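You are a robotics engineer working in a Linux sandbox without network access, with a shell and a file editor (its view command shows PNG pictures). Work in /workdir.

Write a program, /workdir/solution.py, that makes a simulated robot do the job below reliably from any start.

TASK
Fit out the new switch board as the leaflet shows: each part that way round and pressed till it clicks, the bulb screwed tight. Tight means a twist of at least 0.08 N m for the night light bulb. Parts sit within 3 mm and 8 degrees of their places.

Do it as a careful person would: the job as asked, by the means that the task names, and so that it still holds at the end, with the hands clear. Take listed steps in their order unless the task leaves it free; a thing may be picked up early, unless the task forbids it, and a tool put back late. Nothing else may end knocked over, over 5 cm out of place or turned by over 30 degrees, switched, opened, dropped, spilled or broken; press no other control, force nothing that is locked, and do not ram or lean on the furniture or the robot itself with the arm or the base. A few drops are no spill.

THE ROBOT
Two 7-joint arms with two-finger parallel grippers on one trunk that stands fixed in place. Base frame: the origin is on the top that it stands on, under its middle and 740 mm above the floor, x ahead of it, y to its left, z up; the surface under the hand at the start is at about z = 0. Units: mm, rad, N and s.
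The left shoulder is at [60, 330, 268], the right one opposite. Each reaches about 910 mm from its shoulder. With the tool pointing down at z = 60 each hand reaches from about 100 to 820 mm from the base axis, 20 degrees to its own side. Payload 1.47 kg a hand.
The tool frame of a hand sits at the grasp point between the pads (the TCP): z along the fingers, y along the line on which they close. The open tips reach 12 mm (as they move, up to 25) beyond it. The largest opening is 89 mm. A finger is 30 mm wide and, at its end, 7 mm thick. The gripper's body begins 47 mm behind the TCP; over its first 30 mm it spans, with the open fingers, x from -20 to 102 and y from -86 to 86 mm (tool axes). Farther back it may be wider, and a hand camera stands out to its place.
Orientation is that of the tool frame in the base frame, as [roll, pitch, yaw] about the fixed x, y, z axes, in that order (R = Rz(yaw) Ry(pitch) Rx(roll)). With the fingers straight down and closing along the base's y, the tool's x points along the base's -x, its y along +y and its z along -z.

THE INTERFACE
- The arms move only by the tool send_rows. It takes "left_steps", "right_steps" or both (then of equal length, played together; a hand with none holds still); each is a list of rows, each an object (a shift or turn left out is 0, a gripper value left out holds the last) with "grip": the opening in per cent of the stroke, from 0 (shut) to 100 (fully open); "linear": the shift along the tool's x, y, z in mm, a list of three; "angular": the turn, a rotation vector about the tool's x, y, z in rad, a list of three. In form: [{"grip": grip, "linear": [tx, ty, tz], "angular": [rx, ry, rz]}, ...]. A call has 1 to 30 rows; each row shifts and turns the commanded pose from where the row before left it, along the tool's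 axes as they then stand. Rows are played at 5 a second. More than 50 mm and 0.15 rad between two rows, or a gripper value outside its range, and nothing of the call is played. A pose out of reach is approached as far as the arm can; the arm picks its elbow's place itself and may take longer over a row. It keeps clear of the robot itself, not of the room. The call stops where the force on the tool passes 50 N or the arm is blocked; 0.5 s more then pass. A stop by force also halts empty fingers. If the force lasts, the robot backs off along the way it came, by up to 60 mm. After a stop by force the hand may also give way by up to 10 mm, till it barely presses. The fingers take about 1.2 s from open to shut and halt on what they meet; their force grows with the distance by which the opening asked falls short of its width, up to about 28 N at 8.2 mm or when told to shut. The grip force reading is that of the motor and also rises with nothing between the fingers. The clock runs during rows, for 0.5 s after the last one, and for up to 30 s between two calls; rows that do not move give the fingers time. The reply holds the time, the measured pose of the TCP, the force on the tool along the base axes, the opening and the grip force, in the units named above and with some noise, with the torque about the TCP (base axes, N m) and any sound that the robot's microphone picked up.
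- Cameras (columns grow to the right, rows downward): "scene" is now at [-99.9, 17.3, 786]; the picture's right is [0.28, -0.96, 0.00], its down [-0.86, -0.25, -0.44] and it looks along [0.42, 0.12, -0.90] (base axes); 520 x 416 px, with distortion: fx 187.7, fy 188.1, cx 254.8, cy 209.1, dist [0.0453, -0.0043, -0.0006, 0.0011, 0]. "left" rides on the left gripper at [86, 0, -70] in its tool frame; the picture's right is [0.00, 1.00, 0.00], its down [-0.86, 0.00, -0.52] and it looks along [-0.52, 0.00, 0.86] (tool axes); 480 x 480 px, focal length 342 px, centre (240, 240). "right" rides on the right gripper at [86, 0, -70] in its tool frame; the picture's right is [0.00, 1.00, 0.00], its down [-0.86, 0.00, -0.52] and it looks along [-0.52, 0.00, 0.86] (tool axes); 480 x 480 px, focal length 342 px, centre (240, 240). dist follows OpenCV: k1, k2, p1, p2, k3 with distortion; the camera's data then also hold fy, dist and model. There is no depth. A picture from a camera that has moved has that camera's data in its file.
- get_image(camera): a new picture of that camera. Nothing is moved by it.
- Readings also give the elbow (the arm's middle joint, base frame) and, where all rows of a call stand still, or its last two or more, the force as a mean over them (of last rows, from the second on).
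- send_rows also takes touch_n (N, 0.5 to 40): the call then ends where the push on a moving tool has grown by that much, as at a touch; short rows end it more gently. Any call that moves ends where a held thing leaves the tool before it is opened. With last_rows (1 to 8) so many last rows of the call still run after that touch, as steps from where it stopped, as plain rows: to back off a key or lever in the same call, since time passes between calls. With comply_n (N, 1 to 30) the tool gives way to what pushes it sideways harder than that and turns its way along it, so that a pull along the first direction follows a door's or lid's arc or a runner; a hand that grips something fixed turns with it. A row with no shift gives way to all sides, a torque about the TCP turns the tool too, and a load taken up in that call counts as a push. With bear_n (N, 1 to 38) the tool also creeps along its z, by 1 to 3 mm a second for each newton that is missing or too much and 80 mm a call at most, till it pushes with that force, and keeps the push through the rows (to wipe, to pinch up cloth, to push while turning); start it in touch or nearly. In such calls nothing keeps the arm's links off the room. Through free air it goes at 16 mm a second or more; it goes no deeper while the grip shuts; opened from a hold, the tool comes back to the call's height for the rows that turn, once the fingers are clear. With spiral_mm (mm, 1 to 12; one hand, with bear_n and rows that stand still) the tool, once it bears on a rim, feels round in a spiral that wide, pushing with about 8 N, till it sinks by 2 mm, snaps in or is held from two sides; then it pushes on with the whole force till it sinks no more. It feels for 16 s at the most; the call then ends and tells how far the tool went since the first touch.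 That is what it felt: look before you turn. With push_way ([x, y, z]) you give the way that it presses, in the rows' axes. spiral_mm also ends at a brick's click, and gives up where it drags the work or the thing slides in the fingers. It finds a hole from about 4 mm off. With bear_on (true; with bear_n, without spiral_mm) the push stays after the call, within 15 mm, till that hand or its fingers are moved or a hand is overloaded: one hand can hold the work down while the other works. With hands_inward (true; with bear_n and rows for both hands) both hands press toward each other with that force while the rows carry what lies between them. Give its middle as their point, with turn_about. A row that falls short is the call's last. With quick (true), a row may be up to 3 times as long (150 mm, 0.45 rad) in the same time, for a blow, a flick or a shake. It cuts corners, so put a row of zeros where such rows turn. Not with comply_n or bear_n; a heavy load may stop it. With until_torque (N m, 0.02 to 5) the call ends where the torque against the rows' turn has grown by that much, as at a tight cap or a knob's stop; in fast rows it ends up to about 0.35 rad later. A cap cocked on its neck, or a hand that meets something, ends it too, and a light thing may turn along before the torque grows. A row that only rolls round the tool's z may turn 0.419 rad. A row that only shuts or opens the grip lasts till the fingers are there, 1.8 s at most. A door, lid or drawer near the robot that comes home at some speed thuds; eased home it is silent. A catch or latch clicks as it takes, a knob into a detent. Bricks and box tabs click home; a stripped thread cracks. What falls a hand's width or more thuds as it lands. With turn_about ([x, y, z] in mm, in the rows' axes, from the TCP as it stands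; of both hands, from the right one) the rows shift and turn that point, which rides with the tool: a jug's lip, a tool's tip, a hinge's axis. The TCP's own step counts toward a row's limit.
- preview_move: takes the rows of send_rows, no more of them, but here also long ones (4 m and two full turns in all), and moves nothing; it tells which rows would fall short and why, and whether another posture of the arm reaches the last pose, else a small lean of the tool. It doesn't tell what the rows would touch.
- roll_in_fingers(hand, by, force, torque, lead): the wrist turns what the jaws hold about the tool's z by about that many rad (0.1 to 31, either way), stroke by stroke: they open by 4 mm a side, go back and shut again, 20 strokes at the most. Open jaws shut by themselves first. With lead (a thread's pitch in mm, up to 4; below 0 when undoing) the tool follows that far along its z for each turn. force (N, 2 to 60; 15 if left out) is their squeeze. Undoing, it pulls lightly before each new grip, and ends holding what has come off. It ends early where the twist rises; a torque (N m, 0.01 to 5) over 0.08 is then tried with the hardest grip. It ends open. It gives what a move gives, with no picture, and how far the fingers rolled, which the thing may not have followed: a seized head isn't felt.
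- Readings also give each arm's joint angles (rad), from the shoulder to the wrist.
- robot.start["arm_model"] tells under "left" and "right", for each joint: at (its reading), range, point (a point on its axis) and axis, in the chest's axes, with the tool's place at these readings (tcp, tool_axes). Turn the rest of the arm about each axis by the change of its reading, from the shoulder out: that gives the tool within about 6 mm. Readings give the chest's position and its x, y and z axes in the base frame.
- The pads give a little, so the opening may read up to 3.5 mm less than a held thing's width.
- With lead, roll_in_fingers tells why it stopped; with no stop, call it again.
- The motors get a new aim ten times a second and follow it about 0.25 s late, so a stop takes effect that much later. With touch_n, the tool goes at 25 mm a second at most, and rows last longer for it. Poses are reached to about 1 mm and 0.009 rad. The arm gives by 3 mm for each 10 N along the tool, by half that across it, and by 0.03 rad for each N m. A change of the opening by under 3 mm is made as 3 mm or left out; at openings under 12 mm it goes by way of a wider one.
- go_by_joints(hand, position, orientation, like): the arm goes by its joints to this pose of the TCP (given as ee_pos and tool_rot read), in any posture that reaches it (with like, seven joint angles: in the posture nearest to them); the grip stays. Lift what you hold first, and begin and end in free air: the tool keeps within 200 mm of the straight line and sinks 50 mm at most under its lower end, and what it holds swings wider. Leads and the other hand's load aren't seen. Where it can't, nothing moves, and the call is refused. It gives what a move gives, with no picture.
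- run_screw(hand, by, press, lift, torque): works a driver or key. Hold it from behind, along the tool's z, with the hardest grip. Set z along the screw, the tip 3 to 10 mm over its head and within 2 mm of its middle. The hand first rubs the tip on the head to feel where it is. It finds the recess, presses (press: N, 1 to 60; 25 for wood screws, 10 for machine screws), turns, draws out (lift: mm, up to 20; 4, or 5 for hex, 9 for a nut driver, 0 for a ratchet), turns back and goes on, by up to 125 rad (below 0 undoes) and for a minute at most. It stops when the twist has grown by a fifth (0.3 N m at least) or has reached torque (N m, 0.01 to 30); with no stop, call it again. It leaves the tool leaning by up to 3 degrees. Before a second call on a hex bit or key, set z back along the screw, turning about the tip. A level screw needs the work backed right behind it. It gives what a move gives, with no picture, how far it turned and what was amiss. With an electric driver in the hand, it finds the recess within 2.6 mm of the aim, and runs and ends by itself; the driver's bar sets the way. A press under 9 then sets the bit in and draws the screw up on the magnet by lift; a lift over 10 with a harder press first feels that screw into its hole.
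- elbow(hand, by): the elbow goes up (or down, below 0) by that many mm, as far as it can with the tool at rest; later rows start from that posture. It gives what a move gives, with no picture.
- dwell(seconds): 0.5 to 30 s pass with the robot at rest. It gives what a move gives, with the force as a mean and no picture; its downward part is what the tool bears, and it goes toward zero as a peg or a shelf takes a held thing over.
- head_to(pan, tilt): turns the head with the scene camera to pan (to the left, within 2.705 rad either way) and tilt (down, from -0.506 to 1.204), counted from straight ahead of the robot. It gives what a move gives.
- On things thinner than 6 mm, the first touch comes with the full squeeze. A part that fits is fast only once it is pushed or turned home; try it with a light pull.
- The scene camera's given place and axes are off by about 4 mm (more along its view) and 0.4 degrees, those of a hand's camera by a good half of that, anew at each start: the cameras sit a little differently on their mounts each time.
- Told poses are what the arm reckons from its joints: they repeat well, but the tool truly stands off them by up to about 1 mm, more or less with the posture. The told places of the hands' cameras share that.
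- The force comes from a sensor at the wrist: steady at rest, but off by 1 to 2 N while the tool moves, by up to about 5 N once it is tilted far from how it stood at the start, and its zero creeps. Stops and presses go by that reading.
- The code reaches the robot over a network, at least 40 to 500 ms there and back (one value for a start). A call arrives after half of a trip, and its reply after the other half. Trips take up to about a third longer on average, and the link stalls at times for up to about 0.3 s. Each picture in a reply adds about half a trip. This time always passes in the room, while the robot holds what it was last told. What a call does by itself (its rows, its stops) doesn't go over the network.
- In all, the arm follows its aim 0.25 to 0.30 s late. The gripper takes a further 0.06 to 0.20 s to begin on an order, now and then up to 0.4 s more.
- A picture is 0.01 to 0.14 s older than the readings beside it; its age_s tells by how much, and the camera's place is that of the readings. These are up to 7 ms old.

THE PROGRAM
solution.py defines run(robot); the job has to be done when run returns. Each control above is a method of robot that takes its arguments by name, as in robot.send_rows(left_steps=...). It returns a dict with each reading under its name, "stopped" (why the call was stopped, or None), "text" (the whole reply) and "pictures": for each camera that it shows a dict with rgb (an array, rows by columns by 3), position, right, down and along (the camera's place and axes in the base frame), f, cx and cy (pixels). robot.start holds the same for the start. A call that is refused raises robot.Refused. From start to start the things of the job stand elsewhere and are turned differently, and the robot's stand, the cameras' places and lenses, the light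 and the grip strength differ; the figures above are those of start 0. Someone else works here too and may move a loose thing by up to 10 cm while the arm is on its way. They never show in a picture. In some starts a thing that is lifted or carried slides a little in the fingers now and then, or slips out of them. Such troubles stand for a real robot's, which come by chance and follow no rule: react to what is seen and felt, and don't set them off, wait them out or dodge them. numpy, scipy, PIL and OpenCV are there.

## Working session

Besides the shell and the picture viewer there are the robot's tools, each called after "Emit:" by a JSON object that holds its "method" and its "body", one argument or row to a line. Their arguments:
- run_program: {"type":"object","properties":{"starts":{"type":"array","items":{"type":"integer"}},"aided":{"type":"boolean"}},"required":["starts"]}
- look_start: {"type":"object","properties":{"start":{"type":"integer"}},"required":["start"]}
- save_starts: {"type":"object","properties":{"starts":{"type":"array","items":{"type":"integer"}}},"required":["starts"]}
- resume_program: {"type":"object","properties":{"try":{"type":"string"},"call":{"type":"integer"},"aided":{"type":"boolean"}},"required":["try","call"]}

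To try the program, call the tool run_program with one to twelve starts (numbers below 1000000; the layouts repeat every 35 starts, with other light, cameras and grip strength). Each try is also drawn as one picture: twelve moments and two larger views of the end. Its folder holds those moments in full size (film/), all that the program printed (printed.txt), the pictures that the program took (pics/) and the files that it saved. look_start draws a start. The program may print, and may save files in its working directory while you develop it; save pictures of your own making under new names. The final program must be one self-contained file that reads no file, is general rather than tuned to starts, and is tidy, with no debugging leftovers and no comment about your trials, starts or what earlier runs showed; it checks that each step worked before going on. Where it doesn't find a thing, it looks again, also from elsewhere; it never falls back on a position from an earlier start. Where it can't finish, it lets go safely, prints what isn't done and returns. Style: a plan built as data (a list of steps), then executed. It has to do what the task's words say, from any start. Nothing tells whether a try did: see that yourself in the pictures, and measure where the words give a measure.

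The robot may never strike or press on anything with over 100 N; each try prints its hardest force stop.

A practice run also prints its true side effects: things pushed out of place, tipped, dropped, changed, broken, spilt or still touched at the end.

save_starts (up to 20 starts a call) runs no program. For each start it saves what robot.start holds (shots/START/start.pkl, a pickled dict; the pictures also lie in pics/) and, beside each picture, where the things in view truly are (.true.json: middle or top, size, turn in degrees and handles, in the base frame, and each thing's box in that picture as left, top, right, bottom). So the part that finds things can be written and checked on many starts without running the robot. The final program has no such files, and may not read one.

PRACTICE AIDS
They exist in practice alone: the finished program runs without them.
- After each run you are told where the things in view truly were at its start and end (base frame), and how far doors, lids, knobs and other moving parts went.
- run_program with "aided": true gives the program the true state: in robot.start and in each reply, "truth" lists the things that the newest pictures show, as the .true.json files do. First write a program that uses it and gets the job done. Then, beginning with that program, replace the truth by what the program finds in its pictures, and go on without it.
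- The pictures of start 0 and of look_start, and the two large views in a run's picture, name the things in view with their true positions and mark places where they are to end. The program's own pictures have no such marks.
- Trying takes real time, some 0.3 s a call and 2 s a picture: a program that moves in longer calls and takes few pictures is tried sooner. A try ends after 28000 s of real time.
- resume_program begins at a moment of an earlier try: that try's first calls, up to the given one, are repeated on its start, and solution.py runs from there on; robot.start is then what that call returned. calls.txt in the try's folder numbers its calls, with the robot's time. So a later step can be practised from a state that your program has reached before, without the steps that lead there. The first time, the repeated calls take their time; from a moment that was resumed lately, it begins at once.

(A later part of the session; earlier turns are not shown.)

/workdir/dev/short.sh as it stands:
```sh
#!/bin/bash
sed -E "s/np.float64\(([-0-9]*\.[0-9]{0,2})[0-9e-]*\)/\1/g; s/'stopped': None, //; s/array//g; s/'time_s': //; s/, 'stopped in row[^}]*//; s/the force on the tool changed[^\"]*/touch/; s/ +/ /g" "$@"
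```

Emit:
{"method": "run_program", "body": {
  "starts": [7,8,19,20,21,22,24,25,27,29,32,34],
  "aided": true
}}

```text
start 7: the program ran to its end; ended at 1008 s after 473 calls; force stops 0; side effects: none; picture: runs/019_start7/film.png
truly, at the start (base frame, mm): small circuit breaker middle [175.0, 322.0, 17.0], turned -5.0 degrees; fuse carrier middle [595.0, 285.0, 10.0], turned -151.0 degrees; fuse carrier middle [386.0, 127.0, 10.0], turned 122.0 degrees; switch module middle [251.0, -54.0, 12.0], turned -94.0 degrees; switch module middle [479.0, 382.0, 12.0], turned 98.0 degrees; socket module middle [-52.0, 225.0, 15.0], turned 138.0 degrees; fan speed module middle [338.0, 41.0, 21.0], turned 101.0 degrees; face frame middle [-80.0, -198.0, 8.0], turned -12.0 degrees; fan speed knob middle [154.0, -159.0, 9.0], turned 156.0 degrees; night light bulb middle [309.0, 264.0, 12.0], turned 98.0 degrees; switch board leaflet middle [521.0, -4.0, 133.0], turned -130.0 degrees; parts block middle [489.0, 256.0, 12.0], turned -143.0 degrees
truly, at the end (base frame, mm): small circuit breaker middle [320.0, 158.0, 34.0], turned -135.0 degrees; fuse carrier middle [248.0, 85.0, 41.0], turned -135.0 degrees; fuse carrier middle [282.0, 118.0, 41.0], turned -135.0 degrees; switch module middle [262.0, 212.0, 27.0], turned -135.0 degrees; switch module middle [232.0, 182.0, 27.0], turned -135.0 degrees; socket module middle [193.0, 144.0, 25.0], turned -135.0 degrees; fan speed module middle [146.0, 97.0, 31.0], turned -135.0 degrees; face frame middle [202.0, 152.0, 30.0], turned -135.0 degrees; fan speed knob middle [146.0, 97.0, 49.0], turned -135.0 degrees; night light bulb middle [203.0, 40.0, 54.0], turned 13.0 degrees; switch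 board leaflet middle [521.0, -4.0, 133.0], turned -130.0 degrees; parts block middle [489.0, 256.0, 12.0], turned -143.0 degrees
fit the left fuse carrier: the fingers met something on their way to the fuse carrier
fit the face frame: there is no clear way for the right arm
fit the face frame: the face frame does not come up
The switch board is fitted out.

start 8: the program ran to its end; ended at 911 s after 421 calls; force stops 0; side effects: none; picture: runs/019_start8/film.png
truly, at the start (base frame, mm): small circuit breaker middle [530.0, 491.0, 17.0], turned 163.0 degrees; fuse carrier middle [624.0, 352.0, 10.0], turned 14.0 degrees; fuse carrier middle [534.0, 119.0, 10.0], turned -56.0 degrees; switch module middle [448.0, 341.0, 12.0], turned -32.0 degrees; switch module middle [326.0, -11.0, 12.0], turned -38.0 degrees; socket module middle [143.0, -110.0, 15.0], turned 123.0 degrees; fan speed module middle [269.0, -92.0, 21.0], turned 102.0 degrees; face frame middle [-58.0, -175.0, 8.0], turned -91.0 degrees; fan speed knob middle [210.0, -159.0, 9.0], turned 12.0 degrees; night light bulb middle [485.0, 439.0, 12.0], turned 100.0 degrees; switch board leaflet middle [495.0, -157.0, 133.0], turned -133.0 degrees; parts block middle [552.0, 255.0, 12.0], turned -135.0 degrees
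truly, at the end (base frame, mm): small circuit breaker middle [391.0, 158.0, 34.0], turned -135.0 degrees; fuse carrier middle [353.0, 119.0, 41.0], turned 45.0 degrees; fuse carrier middle [318.0, 86.0, 41.0], turned -135.0 degrees; switch module middle [302.0, 182.0, 27.0], turned -135.0 degrees; switch module middle [332.0, 212.0, 27.0], turned -135.0 degrees; socket module middle [264.0, 144.0, 25.0], turned 45.0 degrees; fan speed module middle [217.0, 97.0, 31.0], turned -135.0 degrees; face frame middle [272.0, 152.0, 30.0], turned -135.0 degrees; fan speed knob middle [217.0, 97.0, 49.0], turned -133.0 degrees; night light bulb middle [274.0, 40.0, 54.0], turned 28.0 degrees; switch board leaflet middle [495.0, -157.0, 133.0], turned -133.0 degrees; parts block middle [552.0, 255.0, 12.0], turned -135.0 degrees
fit the circuit breaker: the fingers did not close squarely on the circuit breaker
fit the face frame: there is no clear way for the right arm
The switch board is fitted out.

start 19: the program ran to its end; ended at 1029 s after 436 calls; force stops 0; side effects: none; picture: runs/019_start19/film.png
truly, at the start (base frame, mm): small circuit breaker middle [532.0, 445.0, 17.0], turned -8.0 degrees; fuse carrier middle [439.0, 216.0, 10.0], turned -170.0 degrees; fuse carrier middle [632.0, 207.0, 10.0], turned 42.0 degrees; switch module middle [712.0, 227.0, 12.0], turned 15.0 degrees; switch module middle [548.0, 103.0, 12.0], turned 136.0 degrees; socket module middle [410.0, 59.0, 15.0], turned -157.0 degrees; fan speed module middle [72.0, 142.0, 21.0], turned -139.0 degrees; face frame middle [210.0, -183.0, 8.0], turned -144.0 degrees; fan speed knob middle [-4.0, -152.0, 9.0], turned 45.0 degrees; night light bulb middle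 [445.0, 409.0, 12.0], turned 30.0 degrees; switch board leaflet middle [548.0, -113.0, 133.0], turned -138.0 degrees; parts block middle [552.0, 255.0, 12.0], turned -135.0 degrees
truly, at the end (base frame, mm): 
fit the circuit breaker: the left arm was stopped: stopped (left hand): the held thing left the tool; the commanded pose is now the measured one
backing off: the circuit breaker has slipped out of the fingers
fit the left switch module: the fingers did not close squarely on the switch module
fit the fan speed knob: the left arm was stopped: stopped (left hand): the held thing left the tool; the commanded pose is now the measured one
backing off: the fan speed knob has slipped out of the fingers
TimeoutError()

start 20: the program ran to its end; ended at 747 s after 370 calls; force stops 0; side effects: none; picture: runs/019_start20/film.png
truly, at the start (base frame, mm): small circuit breaker middle [526.0, 462.0, 17.0], turned -110.0 degrees; fuse carrier middle [364.0, 24.0, 10.0], turned -131.0 degrees; fuse carrier middle [568.0, 372.0, 10.0], turned -32.0 degrees; switch module middle [504.0, 124.0, 12.0], turned 11.0 degrees; switch module middle [391.0, 324.0, 12.0], turned 135.0 degrees; socket module middle [148.0, 160.0, 15.0], turned -54.0 degrees; fan speed module middle [157.0, -25.0, 21.0], turned -28.0 degrees; face frame middle [229.0, -181.0, 8.0], turned -42.0 degrees; fan speed knob middle [200.0, -252.0, 9.0], turned -70.0 degrees; night light bulb middle [534.0, 330.0, 12.0], turned 156.0 degrees; switch board leaflet middle [551.0, -66.0, 133.0], turned -134.0 degrees; parts block middle [552.0, 255.0, 12.0], turned -135.0 degrees
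truly, at the end (base frame, mm): small circuit breaker middle [391.0, 158.0, 34.0], turned -135.0 degrees; fuse carrier middle [319.0, 85.0, 41.0], turned -135.0 degrees; fuse carrier middle [353.0, 119.0, 41.0], turned 45.0 degrees; switch module middle [303.0, 182.0, 27.0], turned -135.0 degrees; switch module middle [332.0, 212.0, 27.0], turned -135.0 degrees; socket module middle [264.0, 144.0, 25.0], turned 45.0 degrees; fan speed module middle [217.0, 97.0, 31.0], turned -135.0 degrees; face frame middle [272.0, 152.0, 30.0], turned -135.0 degrees; fan speed knob middle [217.0, 97.0, 49.0], turned -135.0 degrees; night light bulb middle [274.0, 40.0, 54.0], turned 30.0 degrees; switch board leaflet middle [551.0, -66.0, 133.0], turned -134.0 degrees; parts block middle [552.0, 255.0, 12.0], turned -135.0 degrees
fit the fan speed module: the fingers did not close squarely on the fan speed module
The switch board is fitted out.

start 21: the program ran to its end; ended at 766 s after 371 calls; force stops 0; side effects: none; picture: runs/019_start21/film.png
truly, at the start (base frame, mm): small circuit breaker middle [408.0, 467.0, 17.0], turned 17.0 degrees; fuse carrier middle [692.0, 283.0, 10.0], turned 139.0 degrees; fuse carrier middle [505.0, 70.0, 10.0], turned -48.0 degrees; switch module middle [636.0, 476.0, 12.0], turned -124.0 degrees; switch module middle [246.0, 359.0, 12.0], turned -144.0 degrees; socket module middle [176.0, 232.0, 15.0], turned -42.0 degrees; fan speed module middle [410.0, 38.0, 21.0], turned 43.0 degrees; face frame middle [289.0, -158.0, 8.0], turned -20.0 degrees; fan speed knob middle [171.0, 86.0, 9.0], turned 22.0 degrees; night light bulb middle [499.0, 181.0, 12.0], turned -28.0 degrees; switch board leaflet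 middle [636.0, 1.0, 133.0], turned -137.0 degrees; parts block middle [622.0, 325.0, 12.0], turned -135.0 degrees
truly, at the end (base frame, mm): small circuit breaker middle [462.0, 228.0, 34.0], turned -135.0 degrees; fuse carrier middle [390.0, 156.0, 41.0], turned -135.0 degrees; fuse carrier middle [423.0, 189.0, 41.0], turned 45.0 degrees; switch module middle [403.0, 283.0, 27.0], turned -135.0 degrees; switch module middle [373.0, 253.0, 27.0], turned -135.0 degrees; socket module middle [334.0, 214.0, 25.0], turned -135.0 degrees; fan speed module middle [288.0, 168.0, 31.0], turned -135.0 degrees; face frame middle [343.0, 223.0, 30.0], turned -135.0 degrees; fan speed knob middle [288.0, 168.0, 49.0], turned -134.0 degrees; night light bulb middle [344.0, 111.0, 54.0], turned -119.0 degrees; switch board leaflet middle [636.0, 1.0, 133.0], turned -137.0 degrees; parts block middle [622.0, 325.0, 12.0], turned -135.0 degrees
The switch board is fitted out.

start 22: the program ran to its end; ended at 772 s after 324 calls; force stops 0; side effects: none; picture: runs/019_start22/film.png
truly, at the start (base frame, mm): small circuit breaker middle [643.0, 519.0, 17.0], turned 163.0 degrees; fuse carrier middle [542.0, 240.0, 10.0], turned -126.0 degrees; fuse carrier middle [475.0, 211.0, 10.0], turned -22.0 degrees; switch module middle [402.0, 90.0, 12.0], turned 130.0 degrees; switch module middle [348.0, 410.0, 12.0], turned 58.0 degrees; socket module middle [262.0, 389.0, 15.0], turned 172.0 degrees; fan speed module middle [6.0, 98.0, 21.0], turned -153.0 degrees; face frame middle [162.0, -50.0, 8.0], turned 80.0 degrees; fan speed knob middle [110.0, 143.0, 9.0], turned -85.0 degrees; night light bulb middle [635.0, 295.0, 12.0], turned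 161.0 degrees; switch board leaflet middle [581.0, 34.0, 133.0], turned -137.0 degrees; parts block middle [572.0, 352.0, 12.0], turned -134.0 degrees
truly, at the end (base frame, mm): small circuit breaker middle [426.0, 264.0, 34.0], turned -135.0 degrees; fuse carrier middle [388.0, 224.0, 41.0], turned -135.0 degrees; fuse carrier middle [355.0, 191.0, 41.0], turned -135.0 degrees; switch module middle [368.0, 318.0, 27.0], turned -135.0 degrees; switch module middle [338.0, 288.0, 27.0], turned -135.0 degrees; socket module middle [299.0, 250.0, 25.0], turned -135.0 degrees; fan speed module middle [252.0, 203.0, 31.0], turned -135.0 degrees; face frame middle [308.0, 258.0, 30.0], turned -135.0 degrees; fan speed knob middle [252.0, 203.0, 49.0], turned -132.0 degrees; night light bulb middle [309.0, 146.0, 54.0], turned 27.0 degrees; switch board leaflet middle [581.0, 34.0, 133.0], turned -137.0 degrees; parts block middle [572.0, 352.0, 12.0], turned -134.0 degrees
The switch board is fitted out.

start 24: the program ran to its end; ended at 647 s after 312 calls; force stops 0; side effects: none; picture: runs/019_start24/film.png
truly, at the start (base frame, mm): small circuit breaker middle [587.0, 176.0, 17.0], turned -134.0 degrees; fuse carrier middle [515.0, 126.0, 10.0], turned -147.0 degrees; fuse carrier middle [425.0, 28.0, 10.0], turned -144.0 degrees; switch module middle [704.0, 181.0, 12.0], turned 129.0 degrees; switch module middle [738.0, 503.0, 12.0], turned 81.0 degrees; socket module middle [183.0, 269.0, 15.0], turned 83.0 degrees; fan speed module middle [338.0, -22.0, 21.0], turned 30.0 degrees; face frame middle [146.0, -131.0, 8.0], turned -130.0 degrees; night light bulb middle [450.0, 454.0, 12.0], turned 166.0 degrees; switch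 board leaflet middle [539.0, -107.0, 133.0], turned -131.0 degrees; parts block middle [622.0, 325.0, 12.0], turned -135.0 degrees
truly, at the end (base frame, mm): small circuit breaker middle [462.0, 228.0, 34.0], turned -135.0 degrees; fuse carrier middle [390.0, 156.0, 41.0], turned -135.0 degrees; fuse carrier middle [423.0, 189.0, 41.0], turned 45.0 degrees; switch module middle [403.0, 283.0, 27.0], turned -135.0 degrees; switch module middle [373.0, 253.0, 27.0], turned -135.0 degrees; socket module middle [334.0, 214.0, 25.0], turned 45.0 degrees; fan speed module middle [288.0, 168.0, 31.0], turned -135.0 degrees; face frame middle [343.0, 223.0, 30.0], turned -135.0 degrees; fan speed knob middle [288.0, 168.0, 49.0], turned -137.0 degrees; night light bulb middle [344.0, 111.0, 54.0], turned -119.0 degrees; switch board leaflet middle [539.0, -107.0, 133.0], turned -131.0 degrees; parts block middle [622.0, 325.0, 12.0], turned -135.0 degrees
The switch board is fitted out.

start 25: the program ran to its end; ended at 685 s after 340 calls; force stops 0; side effects: none; picture: runs/019_start25/film.png
truly, at the start (base frame, mm): small circuit breaker middle [553.0, 188.0, 17.0], turned 171.0 degrees; fuse carrier middle [678.0, 518.0, 10.0], turned 8.0 degrees; fuse carrier middle [508.0, 87.0, 10.0], turned 82.0 degrees; switch module middle [634.0, 465.0, 12.0], turned 4.0 degrees; switch module middle [330.0, 438.0, 12.0], turned 100.0 degrees; socket module middle [128.0, -39.0, 15.0], turned -155.0 degrees; fan speed module middle [117.0, 103.0, 21.0], turned -122.0 degrees; face frame middle [238.0, -115.0, 8.0], turned -126.0 degrees; fan speed knob middle [176.0, 246.0, 9.0], turned 99.0 degrees; night light bulb middle [573.0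, 386.0, 12.0], turned -3.0 degrees; switch board leaflet middle [587.0, -29.0, 133.0], turned -135.0 degrees; parts block middle [622.0, 325.0, 12.0], turned -135.0 degrees
truly, at the end (base frame, mm): small circuit breaker middle [462.0, 228.0, 34.0], turned -135.0 degrees; fuse carrier middle [390.0, 156.0, 41.0], turned -135.0 degrees; fuse carrier middle [423.0, 189.0, 41.0], turned -135.0 degrees; switch module middle [373.0, 253.0, 28.0], turned -135.0 degrees; switch module middle [403.0, 283.0, 27.0], turned -135.0 degrees; socket module middle [334.0, 214.0, 25.0], turned -135.0 degrees; fan speed module middle [288.0, 168.0, 31.0], turned -135.0 degrees; face frame middle [343.0, 223.0, 30.0], turned -135.0 degrees; fan speed knob middle [288.0, 168.0, 49.0], turned -136.0 degrees; night light bulb middle [344.0, 111.0, 54.0], turned -107.0 degrees; switch board leaflet middle [587.0, -29.0, 133.0], turned -135.0 degrees; parts block middle [622.0, 325.0, 12.0], turned -135.0 degrees
The switch board is fitted out.

start 27: the program ran to its end; ended at 1144 s after 498 calls; force stops 0; side effects: none; picture: runs/019_start27/film.png
truly, at the start (base frame, mm): small circuit breaker middle [691.0, 445.0, 17.0], turned 5.0 degrees; fuse carrier middle [709.0, 292.0, 10.0], turned 20.0 degrees; fuse carrier middle [749.0, 327.0, 10.0], turned 27.0 degrees; switch module middle [488.0, 522.0, 12.0], turned -137.0 degrees; switch module middle [550.0, 590.0, 12.0], turned 132.0 degrees; socket module middle [414.0, -15.0, 15.0], turned 140.0 degrees; fan speed module middle [235.0, 312.0, 21.0], turned -89.0 degrees; face frame middle [224.0, -102.0, 8.0], turned -98.0 degrees; fan speed knob middle [145.0, 42.0, 9.0], turned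 -9.0 degrees; night light bulb middle [521.0, 400.0, 12.0], turned 132.0 degrees; switch board leaflet middle [616.0, -39.0, 133.0], turned -137.0 degrees; parts block middle [557.0, 355.0, 12.0], turned -131.0 degrees
truly, at the end (base frame, mm): small circuit breaker middle [462.0, 228.0, 34.0], turned -135.0 degrees; fuse carrier middle [423.0, 189.0, 41.0], turned 45.0 degrees; fuse carrier middle [390.0, 156.0, 41.0], turned -135.0 degrees; switch module middle [373.0, 253.0, 27.0], turned -135.0 degrees; switch module middle [403.0, 283.0, 27.0], turned -135.0 degrees; socket module middle [334.0, 214.0, 25.0], turned -135.0 degrees; fan speed module middle [288.0, 168.0, 31.0], turned -136.0 degrees; face frame middle [343.0, 223.0, 30.0], turned -135.0 degrees; fan speed knob middle [288.0, 168.0, 49.0], turned -134.0 degrees; night light bulb middle [533.0, 410.0, 12.0], turned 136.0 degrees; parts block middle [557.0, 355.0, 12.0], turned -131.0 degrees
fit the face frame: the fingers did not close squarely on the face frame
screw in the night light bulb: the night light bulb cannot be gripped so that it goes into its seat
TimeoutError()

start 29: the program ran to its end; ended at 810 s after 374 calls; force stops 0; side effects: none; picture: runs/019_start29/film.png
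truly, at the start (base frame, mm): small circuit breaker middle [736.0, 405.0, 17.0], turned -161.0 degrees; fuse carrier middle [504.0, 136.0, 10.0], turned 101.0 degrees; fuse carrier middle [485.0, 484.0, 10.0], turned -101.0 degrees; switch module middle [428.0, 49.0, 12.0], turned 111.0 degrees; switch module middle [321.0, 335.0, 12.0], turned 163.0 degrees; socket module middle [268.0, 14.0, 15.0], turned 150.0 degrees; fan speed module middle [370.0, -15.0, 21.0], turned -52.0 degrees; face frame middle [111.0, -138.0, 8.0], turned 180.0 degrees; fan speed knob middle [152.0, 87.0, 9.0], turned 100.0 degrees; night light bulb middle [643.0, 240.0, 12.0], turned -19.0 degrees; switch board leaflet middle [525.0, -88.0, 133.0], turned -134.0 degrees; parts block middle [622.0, 325.0, 12.0], turned -135.0 degrees
truly, at the end (base frame, mm): small circuit breaker middle [462.0, 228.0, 34.0], turned -135.0 degrees; fuse carrier middle [423.0, 189.0, 41.0], turned -135.0 degrees; fuse carrier middle [390.0, 156.0, 41.0], turned -135.0 degrees; switch module middle [403.0, 283.0, 27.0], turned -135.0 degrees; switch module middle [373.0, 253.0, 27.0], turned -135.0 degrees; socket module middle [334.0, 214.0, 25.0], turned -135.0 degrees; fan speed module middle [288.0, 168.0, 31.0], turned -135.0 degrees; face frame middle [343.0, 223.0, 30.0], turned -135.0 degrees; fan speed knob middle [288.0, 168.0, 49.0], turned -120.0 degrees; night light bulb middle [344.0, 111.0, 54.0], turned 32.0 degrees; switch board leaflet middle [525.0, -88.0, 133.0], turned -134.0 degrees; parts block middle [622.0, 325.0, 12.0], turned -135.0 degrees
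fit the right switch module: the right arm was stopped: stopped (right hand): the held thing left the tool; the commanded pose is now the measured one
backing off: the switch module has slipped out of the fingers
The switch board is fitted out.

start 32: the program ran to its end; ended at 644 s after 333 calls; force stops 0; side effects: none; picture: runs/019_start32/film.png
truly, at the start (base frame, mm): small circuit breaker middle [597.0, 447.0, 17.0], turned -159.0 degrees; fuse carrier middle [328.0, 351.0, 10.0], turned 158.0 degrees; fuse carrier middle [663.0, 274.0, 10.0], turned -47.0 degrees; switch module middle [484.0, 329.0, 12.0], turned 17.0 degrees; switch module middle [710.0, 486.0, 12.0], turned 104.0 degrees; socket module middle [267.0, -167.0, 15.0], turned -109.0 degrees; fan speed module middle [108.0, 148.0, 21.0], turned 64.0 degrees; face frame middle [126.0, -91.0, 8.0], turned -156.0 degrees; fan speed knob middle [202.0, 243.0, 9.0], turned -134.0 degrees; night light bulb middle [464.0, 391.0, 12.0], turned 43.0 degrees; switch board leaflet middle [606.0, 20.0, 133.0], turned -136.0 degrees; parts block middle [622.0, 325.0, 12.0], turned -135.0 degrees
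truly, at the end (base frame, mm): small circuit breaker middle [462.0, 228.0, 34.0], turned -135.0 degrees; fuse carrier middle [390.0, 156.0, 41.0], turned -135.0 degrees; fuse carrier middle [423.0, 189.0, 41.0], turned -135.0 degrees; switch module middle [373.0, 253.0, 27.0], turned -135.0 degrees; switch module middle [403.0, 283.0, 27.0], turned -135.0 degrees; socket module middle [334.0, 214.0, 25.0], turned -135.0 degrees; fan speed module middle [288.0, 168.0, 30.0], turned -135.0 degrees; face frame middle [343.0, 223.0, 30.0], turned -135.0 degrees; fan speed knob middle [288.0, 168.0, 49.0], turned -133.0 degrees; night light bulb middle [344.0, 111.0, 54.0], turned 87.0 degrees; switch board leaflet middle [606.0, 20.0, 133.0], turned -136.0 degrees; parts block middle [622.0, 325.0, 12.0], turned -135.0 degrees
The switch board is fitted out.

start 34: the program ran to its end; ended at 684 s after 351 calls; force stops 0; side effects: none; picture: runs/019_start34/film.png
truly, at the start (base frame, mm): small circuit breaker middle [758.0, 176.0, 17.0], turned -110.0 degrees; fuse carrier middle [379.0, 374.0, 10.0], turned -127.0 degrees; fuse carrier middle [675.0, 279.0, 10.0], turned 86.0 degrees; switch module middle [533.0, 388.0, 12.0], turned 111.0 degrees; switch module middle [461.0, 476.0, 12.0], turned -162.0 degrees; socket module middle [527.0, 126.0, 15.0], turned -172.0 degrees; fan speed module middle [359.0, -9.0, 21.0], turned -164.0 degrees; face frame middle [156.0, -107.0, 8.0], turned -178.0 degrees; fan speed knob middle [210.0, 86.0, 9.0], turned 149.0 degrees; night light bulb middle [497.0, 281.0, 12.0], turned 2.0 degrees; switch board leaflet middle [575.0, -72.0, 133.0], turned -135.0 degrees; parts block middle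 [622.0, 325.0, 12.0], turned -135.0 degrees
truly, at the end (base frame, mm): small circuit breaker middle [462.0, 228.0, 34.0], turned -135.0 degrees; fuse carrier middle [389.0, 156.0, 41.0], turned -135.0 degrees; fuse carrier middle [423.0, 189.0, 41.0], turned -135.0 degrees; switch module middle [403.0, 283.0, 27.0], turned -135.0 degrees; switch module middle [373.0, 253.0, 28.0], turned -135.0 degrees; socket module middle [334.0, 214.0, 25.0], turned -135.0 degrees; fan speed module middle [288.0, 168.0, 31.0], turned -135.0 degrees; face frame middle [343.0, 223.0, 30.0], turned -135.0 degrees; fan speed knob middle [288.0, 168.0, 49.0], turned -135.0 degrees; night light bulb middle [344.0, 111.0, 54.0], turned -135.0 degrees; switch board leaflet middle [575.0, -72.0, 133.0], turned -135.0 degrees; parts block middle [622.0, 325.0, 12.0], turned -135.0 degrees
fit the right fuse carrier: the fingers did not close squarely on the fuse carrier
The switch board is fitted out.
```

```bash
cd /workdir; wc -l src/*; ls runs | tail -15; cat dev/lg.sh; cat dev/build.sh
```

```text
   100 src/a_head.py
   350 src/b_shapes.py
   340 src/c_vision.py
   113 src/d_arm.py
   136 src/e_room.py
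   307 src/f_hand.py
   192 src/g_grips.py
   185 src/h_seeing.py
   205 src/i_scout.py
   366 src/j_fitter.py
    55 src/k_plan.py
  2349 total
018_start6
018_start7
018_start8
019_start19
019_start20
019_start21
019_start22
019_start24
019_start25
019_start27
019_start29
019_start32
019_start34
019_start7
019_start8
#!/bin/bash
# lg.sh run.start step-regex [from] [count]
d=/workdir/runs/$(printf %03d ${1%.*})_start${1#*.}
awk -v pat="$2" '/^=====/{p=($0~pat)} p' $d/log.txt | grep -v "REFUSED\|go_b\|>look_at\|>inspect" | /workdir/dev/short.sh | sed -E "s/Rating\(score=([0-9.-]*), edges=/(e/; s/, colours=/ c/; s/, shown=/ s/; s/'bear_n': //; s/, 'comply_n': 3//; s/send //" | cut -c1-${W:-170} | tail -n +${3:-1} | head -${4:-50}
#!/bin/bash
# build.sh [extra files]: concatenates src and the extras into solution.py
cd /workdir; cat src/*.py "$@" > solution.py
```

```bash
cd /workdir; cat src/j_fitter.py
```

```text
# ---------------------------------------------------------------------------- fitting the parts

HARDEST_PRESS = 38.0
BULB_TORQUE, BULB_LEAD, BULB_OPENING = 0.125, 3.0, 38.0
SNUG = (0.5, 0.2, 0.5, 0, 0.003, 0)         # how far a part may be off in the fingers, along the tool's axes
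SLID = (3, 0.2, 3, 0, 0.03, 0)              # the same once it has slid
IN_SEAT = (0.5, 0.5, 2, 0.02, 0.02, 0.01)   # how far it may be off in its seat
STEADY = (2, 2, 1.5, 0.003, 0.003, 0.006)   # how far the board may be off


class Fitter(Scout):
    """Carries the parts to their seats and makes them fast."""

    def __init__(self, robot):
        super().__init__(robot)
        self.move = None        # the move under way
        self.imprint = None     # how the load looked when it was gripped

    # ------------------------------------------------------------ picking up and putting down

    def confirm(self, thing):
        """From the hand that hovers over a thing, see that it still lies there, and just where."""
        view = self.hand.look()
        spread = (3, 3, 0.3, 0, 0, 0.1) if lies_flat(thing) else TUMBLED
        pose, rating = refit(view, thing, self.room, 6)
        if rating.shown < 0.3:
            return
        if rating.edges < 0.45 or math.dist(Thing(thing.kind, pose).middle, thing.middle) > 5:
            self.room.lose(thing)
            raise Trouble(f"the {thing.kind.name} is not where it was")
        thing.pose = refine([*self.close_views, view], thing.kind.shape, thing.pose, spread, self.room.others(thing))

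    def take_hold(self, thing):
        """See how a thing sits in the fingers that have just closed on it."""
        hand, shape, others, tool = self.hand, thing.kind.shape, self.room.others(thing), self.hand.pose
        meant, seen = inverse(self.move.grip), inverse(tool) @ thing.pose
        middle = carry(meant, shape.middle)
        offset = (carry(seen, shape.middle) - middle) * (1, 0, 1)
        pose = tool @ shift(*offset) @ about(middle, rotation_vector(seen @ self.move.grip) * Y) @ meant
        view = hand.look()
        thing.pose = refine([view], shape, across_sight(view, shape, pose, tool, 2.5, others), SNUG, others, frame=tool)
        say('took', twist(inverse(tool @ seen) @ thing.pose), rate(view, shape, thing.pose, others))
        hand.load, hand.hold, self.imprint = thing, inverse(tool) @ thing.pose, imprint(view, thing, others)

    def pick(self, thing, move):
        hand, self.move = self.use(move.hand), move
        hand.travel(move.source.hover)
        hand.set_opening(STROKE)
        self.confirm(thing)
        hand.set_opening(move.source.opening)
        grip = thing.pose @ move.grip
        if not (hand.glide(shift(z=HOVER - 10) @ grip) and hand.glide(grip, touch_n=TOUCH)):
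            raise Trouble(f"the fingers met something on their way to the {thing.kind.name}")
        hand.set_opening(0)
        if not move.width - (10 if abs(move.grip[2, 1]) > 0.9 else 3.5) < hand.opening < move.width + 2.5:
            hand.set_opening(move.source.opening)
            raise Trouble(f"the fingers did not close squarely on the {thing.kind.name}")
        self.take_hold(thing)
        if not hand.rise(15, touch_n=15):
            self.check_load()
            self.lower(move.source.opening)
            raise Trouble(f"the {thing.kind.name} does not come up")
        hand.rise(HOVER - 15)
        self.check_load()

    def check_load(self):
        hand = self.hand
        if hand.opening < min(self.move.width - 10, 0.6 * self.move.width):
            thing, hand.load = hand.load, None
            self.room.lose(thing)
            raise Trouble(f"the {thing.kind.name} has slipped out of the fingers")

    def let_go(self, opening):
        hand = self.hand
        hand.set_opening(opening)
        hand.load = None
        hand.rise(HOVER)

    def lower(self, opening):
        """Set the load down on whatever is under it."""
        self.hand.rise(-self.hand.load.bottom - 2, touch_n=4)
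        self.let_go(opening)

    def put_down(self, end):
        """Set the load down at one end of the move."""
        hand = self.hand
        hand.travel(end.hover)
        self.check_load()
        self.see_hold(hand.look())
        hand.glide(shift(z=20) @ end.pose @ inverse(hand.hold), touch_n=TOUCH)
        hand.glide(shift(z=-1) @ end.pose @ inverse(hand.hold), touch_n=4)
        self.let_go(end.opening)

    def set_aside(self, thing, seats=(), limit=math.inf):
        """Lay a thing aside, if possible where it can be gripped for one of these seats; tells whether it moved."""
        best = (limit, None)
        for move in itertools.islice(ways_aside(self.room, self.hands, thing), 16):
            onward = plan_move(self.room, self.hands, thing, move.target.pose, seats) if seats else move
            best = cheapest([best, (max(move.cost, onward.cost if onward else 100), move)])
            if best[0] < EASY:
                break
        move = best[1]
        if move:
            self.pick(thing, move)
            self.put_down(move.target)
        return bool(move)

    def shove(self, thing):
        """Push a thing into the open with the shut fingers."""
        hand, hover, first, last = plan_shove(self.room, self.hands, thing)
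        self.use(hand).set_opening(0)
        hand.travel(hover)
        if hand.glide(first, touch_n=TOUCH):
            hand.glide(last, step=3, touch_n=TOUCH)
            thing.pose = shift(*(hand.pose - first)[:2, 3]) @ thing.pose
            hand.glide(shift(*0.1 * (first - last)[:3, 3]) @ hand.aim)
        hand.rise(HOVER)

    def make_room(self, thing, seats=()):
        """Get a thing out of an awkward place: lay it aside, or else a neighbour of it, or else push it away."""
        room = self.room
        if self.troubled(thing.middle) < 4 and self.set_aside(thing, seats):
            return
        for other in room.loose():
            if other is not thing and other in room.things and separation(other, thing) < 25:
                other = self.inspect(other)
                if other and self.set_aside(other):
                    return
        if thing in room.things:
            self.shove(thing)

    def fetch(self, kind, seat):
        """Pick up a part with a grip that will do for its seat, first moving it or others if need be."""
        room = self.room
        for moved in range(6):
            thing, seated = self.find(kind), Thing(kind, room.board.pose @ seat)
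            in_the_way = [other for other in room.loose() if other is not thing and separation(other, seated) < 8]
            if in_the_way:
                other = self.inspect(in_the_way[0])
                if other:
                    self.make_room(other)
                continue
            seats, move = twins(kind, seated.pose), None
            if self.troubled(thing.middle) < 2 and (kind is not KNOB or thing.pose[2, 2] > 0.9):
                move = plan_move(room, self.hands, thing, thing.pose, seats)
            if move is None:
                self.make_room(thing, seats)
            elif move.cost < EASY or moved or not self.set_aside(thing, seats, move.cost):
                self.pick(thing, move)
                return thing
        raise Trouble(f"the {kind.name} cannot be gripped so that it goes into its seat")

    # ------------------------------------------------------------ setting in

    def see_hold(self, view):
        """See whether the load has slid in the fingers, and where to."""
        def agreement(pose):
            distance, angle = gap(pose @ shift(*self.imprint.middle), thing.pose @ shift(*self.imprint.middle))
            return np.divide(*edges_found(view, self.imprint, pose)) - 0.003 * distance - 0.3 * angle

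        hand, thing = self.hand, self.hand.load
        tool = hand.pose
        if thing.kind is BULB:
            starts, spread = [across_sight(view, BULB.shape, thing.pose, tool, 12)], (2, 0.2, 2, 0, 0.003, 0)
        else:
            poses = [about(thing.middle, tool[:3, 1] * angle) @ thing.pose for angle in np.radians(range(-24, 25, 4))]
            found = scan([view], self.imprint, poses, disc(18, 1.5, tool[:3, 0], tool[:3, 2]), 1.5)
            starts, spread = [pose for _, pose in found], SLID
        slid = max((refine([view], self.imprint, pose, spread, frame=tool) for pose in starts), key=agreement)
        say('agree %.2f %.2f' % (agreement(thing.pose), agreement(slid)), twist(inverse(thing.pose) @ slid), len(self.imprint.edge))
        if agreement(slid) > agreement(thing.pose) + 0.08:
            thing.pose, hand.hold = slid, inverse(tool) @ slid

    def stands_out(self, view, thing, most):
        """By how much, up to most, a part is seen to stand out of its seat; None if it is not seen there."""
        shape, others = thing.kind.shape, self.room.others(thing)
        lifts = np.vstack([disc(1, 1) + Z * z for z in np.arange(-1, most + 1)])
        pose = refine([view], shape, scan([view], shape, [thing.pose], lifts, 1, others)[0][1], IN_SEAT, others)
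        rating = rate(view, shape, pose, others)
        say('stands', rating, twist(inverse(thing.pose) @ pose))
        return pose[2, 3] - thing.pose[2, 3] if rating.match > 0.35 else None

    def see_seat(self, view, seat):
        """Measure where the board is, most exactly at this seat."""
        room, board = self.room, self.room.board
        near = refine([view], BOARD.shape, board.pose, STEADY, room.others(board))
        far, rating = refit(view, board, room, 5, STEADY)
        _, pose = cheapest([(-0.55, board.pose), (-rate(view, BOARD.shape, near, room.others(board)).edges, near),
                            (0.05 - rating.edges, far)])
        room.set_board(levelled(pose, seat[:3, 3] + 15 * Z))

    def has_entered(self, seat):
        """Whether the load, as it was last seen to sit in the fingers, stands straight and well down in its seat."""
        thing = self.hand.load
        off = inverse(self.room.board.pose @ seat) @ thing.pose
        say('entered', twist(off))
        return off[2, 3] < thing.kind.entry - 2.5 and off[2, 2] > 0.98

    def line_up(self, seat, height, within):
        """Bring the load to a height over its seat."""
        hand = self.hand
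        goal = shift(z=height) @ self.room.board.pose @ seat
        for lift in (0, 0.6, 0, 0.6):
            if not hand.glide(shift(z=lift) @ goal @ inverse(hand.hold), touch_n=TOUCH):
                self.check_load()
                raise Trouble(f"the {hand.load.kind.name} met something over its seat")
            if math.dist(hand.load.pose[:2, 3], goal[:2, 3]) < within:
                break

    def push_in(self, seat):
        """From over its seat, push the load in as far as the grip allows; tells whether it has gone in."""
        hand, kind, clicks = self.hand, self.hand.load.kind, self.link.clicks
        for height in (kind.entry + 8, kind.entry + 2.5):
            self.check_load()
            view = hand.look()
            self.see_hold(view)
            self.see_seat(view, seat)
            self.line_up(seat, height, 0.25 * (height - kind.entry))
        for _ in range(2):
            hand.bear(min(8, kind.push), comply_n=3)
        if not self.has_entered(seat):
            if "it sank" in hand.bear(min(12, 2 * kind.push), spiral_mm=3) and kind is BULB:
                return True
        for force in (16, 24, 30):
            if force <= kind.push and self.link.clicks == clicks and self.has_entered(seat):
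                hand.bear(force, comply_n=3)
        if self.link.clicks == clicks:
            self.check_load()
            self.see_hold(hand.look())
        return self.link.clicks > clicks or self.has_entered(seat)

    def seat(self, thing, seat):
        thing.seat, thing.pose = seat, self.room.board.pose @ seat

    def set_in(self, kind, seat):
        """Fetch a part, push it into its seat, and let go."""
        thing = self.fetch(kind, seat)
        hand, room, move = self.hand, self.room, self.move
        seat = min(twins(kind, seat), key=lambda twin: gap(room.board.pose @ twin, move.target.pose)[1])
        hand.travel(move.target.hover)
        for _ in range(2):
            if self.push_in(seat):
                self.let_go(move.target.opening)
                self.seat(thing, seat)
                return thing
            hand.rise(30)
        raise Trouble(f"the {kind.name} does not go into its seat")

    def reach_down(self, point, lines, opening):
        """Hover, fingers down and closing along one of the lines, over a point; gives the tool's pose there."""
        options = []
        for hand, line in itertools.product(self.hands, lines):
            tool = axes(line, -Z, point)
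            cost, posture = hand.reach([shift(z=HOVER) @ tool, tool], opening)
            if np.isfinite(cost):
                cost += crowding(self.room.gaps(carry_balls(tool, hand_balls(opening)[-20:])).min() - 5, 30)
                options.append((cost + 3 * (hand is not self.hand) + 0.2 * abs(posture[6]), hand, tool, posture))
        if not options:
            raise Trouble("no hand can reach the part from above")
        _, hand, tool, posture = cheapest(options)
        self.use(hand).travel(posture)
        return tool

    def hover_over(self, thing, point, lines, opening):
        """Hover over a point of a part that stands in its seat; gives the tool's pose at the point."""
        lines = [thing.pose[:3, :3] @ line for line in lines]
        tool = self.reach_down(carry(thing.pose, point), lines, STROKE)
        self.hand.set_opening(STROKE)
        view = self.hand.look()
        self.see_seat(view, thing.seat)
        if self.stands_out(view, thing, thing.kind.entry) is None:
            self.room.lose(thing)
            raise Trouble(f"the {thing.kind.name} does not stand in its seat")
        self.hand.set_opening(opening)
        tool[:3, 3] = carry(thing.pose, point)
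        return tool

    def press(self, thing):
        """Press on a part with the finger tips till it clicks; gives how far it still stands out of its seat."""
        point, line, opening = thing.kind.press
        tool = self.hover_over(thing, point + Z * tip_reach(opening), (line, -line), opening)
        hand, clicks = self.hand, self.link.clicks
        hand.glide(shift(z=thing.kind.entry + 8) @ tool)
        hand.glide(tool, touch_n=TOUCH)
        for force in (15, 24, 32, HARDEST_PRESS, HARDEST_PRESS):
            if self.link.clicks == clicks:
                hand.bear(force, comply_n=3)
        height = hand.pose[2, 3] - tool[2, 3]
        hand.rise(HOVER)
        return height

    def fit(self, kind, place):
        """Set a part in its seat and press it till it clicks."""
        clicks = self.link.clicks
        thing = self.set_in(kind, shift(*place))
        if self.link.clicks == clicks and abs(self.press(thing)) > (2.0 if self.link.clicks == clicks else 3.5):
            thing.seat = None
            raise Trouble(f"the {kind.name} did not click home")

    def screw_in(self, kind, place, depth):
        """Stand the bulb in its holder and turn it, down by the depth of its thread, till it is tight."""
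        thing = self.set_in(kind, shift(*place) @ shift(z=depth))
        lines = [heading(angle) for angle in np.radians(np.arange(0, 360, 45))]
        for _ in range(3):
            tool = self.hover_over(thing, 50 * Z, lines, BULB_OPENING)
            tight = self.hand.glide(tool, touch_n=TOUCH) and any(self.roll(12.0) for _ in range(3))
            self.let_go(BULB_OPENING)
            self.hand.set_opening(STROKE)
            self.seat(thing, shift(*place))
            height = self.stands_out(self.hand.look(), thing, depth + 2)
            if height is None:
                break
            if tight and height < 3:
                return
            self.seat(thing, shift(*place) @ shift(z=height))
        self.room.lose(thing)
        raise Trouble(f"the {kind.name} does not come tight")

    def roll(self, angle):
        """Turn the bulb between the fingers; tells whether it has come tight."""
        hand = self.hand
        reply = hand.act("roll_in_fingers", hand=hand.side, by=angle, torque=BULB_TORQUE, lead=BULB_LEAD)
        hand.aim = hand.pose
        return "torque asked for" in reply["text"]

    # ------------------------------------------------------------ ending

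    def check(self):
        """See from above, with the hands well clear, that every part sits in its seat."""
        room, eyes = self.room, []
        doubtful = room.seated()
        while doubtful and len(eyes) < 3:
            view = self.look_at(room.board.middle, BOARD_LOOK, eyes)
            eyes.append(view.eye)
            self.see_seat(view, UPRIGHT)
            doubtful = [thing for thing in doubtful if self.stands_out(view, thing, 2) is None]
        if doubtful:
            raise Trouble("not seen in its seat: " + ", ".join(thing.kind.name for thing in doubtful))

    def back_off(self):
        """After a trouble: lift the hand clear and put back what it holds."""
        hand = self.hand
        self.bad_places.append(self.move.source.pose[:3, 3] if hand.load else hand.pose[:3, 3])
        if hand.pose[2, 3] < 110:
            hand.rise(HOVER)
        try:
            if hand.load:
                self.check_load()
                self.put_down(self.move.source)
        finally:
            if hand.load:
                self.lower(self.move.source.opening)


def across_sight(view, shape, pose, tool, reach, others=()):
    """The best pose for a gripped shape that may have slid so far across the line of sight."""
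    way = unit(np.cross(tool[:3, 1], carry(pose, shape.middle) - view.eye))
    return scan([view], shape, [pose], np.outer(np.arange(-reach, reach + 0.1, 0.5), way), 0.5, others)[0][1]


def separation(a, b):
    """How near a's edges come to b, or to the way down to it."""
    points = carry(inverse(b.pose) @ a.pose, a.kind.shape.edge)
    return min(b.kind.shape.distance(points - b.pose[2, :3] * height).min() for height in (0, 25, 50))
```

```bash
cd /workdir; W=200 dev/lg.sh 19.29 knob 1 70; cat src/k_plan.py
```

```text
===== fit the fan speed knob
 #303 t611 l 1 {'grip': 100} [126.8 61.8 100.5] F [0.5 0.6 0.1] w 88.7 
 #304 pic67 left cpu0
 identify 160 fan_speed_knob@[152.3 86.8 8.5] up[0.0, 0.0, 1.0] yaw-170 m0.91 z1.8 129 fan_speed_knob@[152.3 86.9 8.5] up[0.0, 0.0, 1.0] yaw151 m0.80 z1.8
 <inspect fan_speed_knob@[152.3 86.8 8.5] up[0.0, 0.0, 1.0] yaw-170 m0.91 z1.8 
 <plan_move Move right cost4.2 w25 open39/39 lean0/0 
 >pick fan_speed_knob@[152.3 86.8 8.5] up[0.0, 0.0, 1.0] yaw-170 m0.91 z1.8
 #308 pic68 right cpu0
 refit fan speed knob e0.90 c0.97 s1.00
 <confirm fan_speed_knob@[152.3 86.6 8.6] up[0.0, 0.0, 1.0] yaw-171 m0.91 z1.8
 #309 t623 r 1 {'grip': 44} [152.5 87. 91.2] F [ 0.1 0.6 -0.5] w 39.6 
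 #310 t624 r 1 [151.8 86.2 81.4] F [-0.2 0.5 -0.1] w 39.6 
 #311 t627 r 2 {'touch_n': 6.0} [151.8 86.4 30. ] F [0.2 0.3 0.1] w 39.6 
 #312 t628 r 1 {'grip': 0} [151.8 86.3 30.1] F [0. 0.3 0.4] w 25.9 
 #313 pic69 right cpu0
 took [-0.3 -0.3 0.2] [0. 0.1 0. ]deg (e0.80 c0.93 s1.0)
 #314 t630 r 1 {'touch_n': 15} [152.1 86.3 44.6] F [-0.1 0.5 -0.1] w 25.9 
 #315 t631 r 2 [151.8 85.9 91.7] F [ 0.1 0.5 -0.5] w 25.9 
 #317 pic70 right cpu0
 agree 0.69 0.69 [ 0. 0.1 -0.3] [-0.6 -0. 0. ]deg 193
 <see_hold [0. 0. 0.] [0. 0. 0.]deg
 refit board e0.75 c0.83 s0.28
 <see_seat [ 0.1 -0.4 -0.4] [ 0. 0. -0.1]deg
 #318 t638 r 2 {'touch_n': 6.0} [288.2 166.9 88.1] F [ 0. 0.5 -0.3] w 25.2 
 #319 pic71 right cpu0
 agree 0.66 0.66 [-0. -0. -0.1] [-0.4 -0. 0. ]deg 193
 <see_hold [0. 0. 0.] [0. 0. 0.]deg
 refit board e0.73 c0.82 s0.27
 <see_seat [0.1 0.4 0.1] [0. 0. 0.1]deg
 #320 t640 r 1 {'touch_n': 6.0} [288.5 166.3 82.6] F [ 0. 0.3 -0.2] w 25.2 
 #321 t642 r 6 {8} [288.1 167.8 71.7] F [-2.5 -2.2 8.7] w 25.2 
 #322 t643 r 6 {8} [288. 167.9 71.7] F [-2.5 -2.3 8.8] w 25.2 
 entered [-0.8 -1.1 1.2] [0.2 0.3 0. ]deg
 entered [-0.8 -1.1 1.2] [0.2 0.3 0. ]deg
 #323 t645 r 6 {16} [287.8 167.8 71.6] F [-1.4 -2.2 15.4] w 25.2 
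 #324 pic72 right cpu0
 agree 0.66 0.67 [ 0. 0.1 -0.2] [-0.7 0. 0. ]deg 193
 <see_hold [0. 0. 0.] [0. 0. 0.]deg
 entered [-0.7 -1.2 1.1] [ 0.1 0.6 -0.1]deg
 #325 t648 r 1 {'grip': 44} [287.8 167.6 71.7] F [-0.1 0.1 -0.2] w 39.2 
 #326 t649 r 3 [287.3 164.7 124.8] F [-0.2 0.5 0.1] w 39.2 
 >press fan_speed_knob@[287.9 167.3 49.2] up[0.0, 0.0, 1.0] yaw-45 m0.91 z1.8
 #329 t654 r 1 {'grip': 100} [288.1 167.1 144.4] F [ 0.1 0.5 -0.2] w 88.7 
 #330 pic73 right cpu0
 refit board e0.81 c0.88 s0.35
 <see_seat [ 0. -0.5 -0.4] [ 0. 0. -0.2]deg
 stands (e0.84 c0.66 s1.0) [-1.2 -0. 2.6] [-0.1 0.1 -0. ]deg
 #331 t657 r 1 {'grip': 0} [288.1 167. 144.2] F [ 0. 0.6 -0.1] w 0.0 
 #332 t658 r 2 [287.2 168.2 100. ] F [0. 0.7 0. ] w 0.0 
 #333 t660 r 1 {'touch_n': 6.0} [287.4 167.9 83. ] F [-0.3 0.6 2.1] w 0.0 
 #334 t662 r 6 {15} [287.4 168. 82.8] F [-1.8 -2.2 15. ] w 0.0 
 #335 t664 r 6 {24} [287.2 167.9 82.6] F [-1.1 -1.6 22.3] w 0.0 
 #336 t666 r 6 {32} [287.3 167.6 81.6] F [-1.7 -2.6 31.1] w 0.0 HEARD snap 
 #337 t667 r 3 [284.1 161.4 122.4] F [ 0.4 0.4 -0.2] w 0.0 
 <press -0.14 
# ---------------------------------------------------------------------------- the plan

ATTEMPTS = 7


@dataclass
class Step:
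    what: str
    action: object
    arguments: tuple = ()


# The leaflet's steps in its order; the places are those of the parts' own origins, in the board's frame.
FITTING = [
    Step("fit the circuit breaker", Fitter.fit, (BREAKER, (-88, BACK_ROW, POCKET_FLOOR))),
    Step("fit the left fuse carrier", Fitter.fit, (FUSE, (-33, BACK_ROW, 36))),
    Step("fit the right fuse carrier", Fitter.fit, (FUSE, (14, BACK_ROW, 36))),
    Step("fit the left switch module", Fitter.fit, (SWITCH, (-85, FRONT_ROW, POCKET_FLOOR))),
    Step("fit the right switch module", Fitter.fit, (SWITCH, (-43, FRONT_ROW, POCKET_FLOOR))),
    Step("fit the socket module", Fitter.fit, (SOCKET, (12, FRONT_ROW, POCKET_FLOOR))),
    Step("fit the fan speed module", Fitter.fit, (FAN, (78, FRONT_ROW, POCKET_FLOOR))),
    Step("fit the face frame", Fitter.fit, (FRAME, (0, FRONT_ROW, 22))),
    Step("fit the fan speed knob", Fitter.fit, (KNOB, (78, FRONT_ROW, 41))),
    Step("screw in the night light bulb", Fitter.screw_in, (BULB, (78, BACK_ROW, 26), 9.0)),
]
PLAN = [
    Step("find the board and the leaflet", Fitter.get_bearings),
    Step("find the parts", Fitter.survey),
    *FITTING,
    Step("check the board", Fitter.check),
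]


def carry_out(fitter, step):
    """Attempt a step until it works; tells whether it did."""
    for _ in range(ATTEMPTS):
        try:
            step.action(fitter, *step.arguments)
            return True
        except Trouble as trouble:
            print(f"{step.what}: {trouble}")
        try:
            fitter.back_off()
        except Trouble as trouble:
            print(f"backing off: {trouble}")
    return False


def run(robot):
    fitter = Fitter(robot)
    for number, step in enumerate(PLAN):
        if not carry_out(fitter, step):
            print("Not done:", "; ".join(step.what for step in PLAN[number:]))
            return
    print("The switch board is fitted out.")
```

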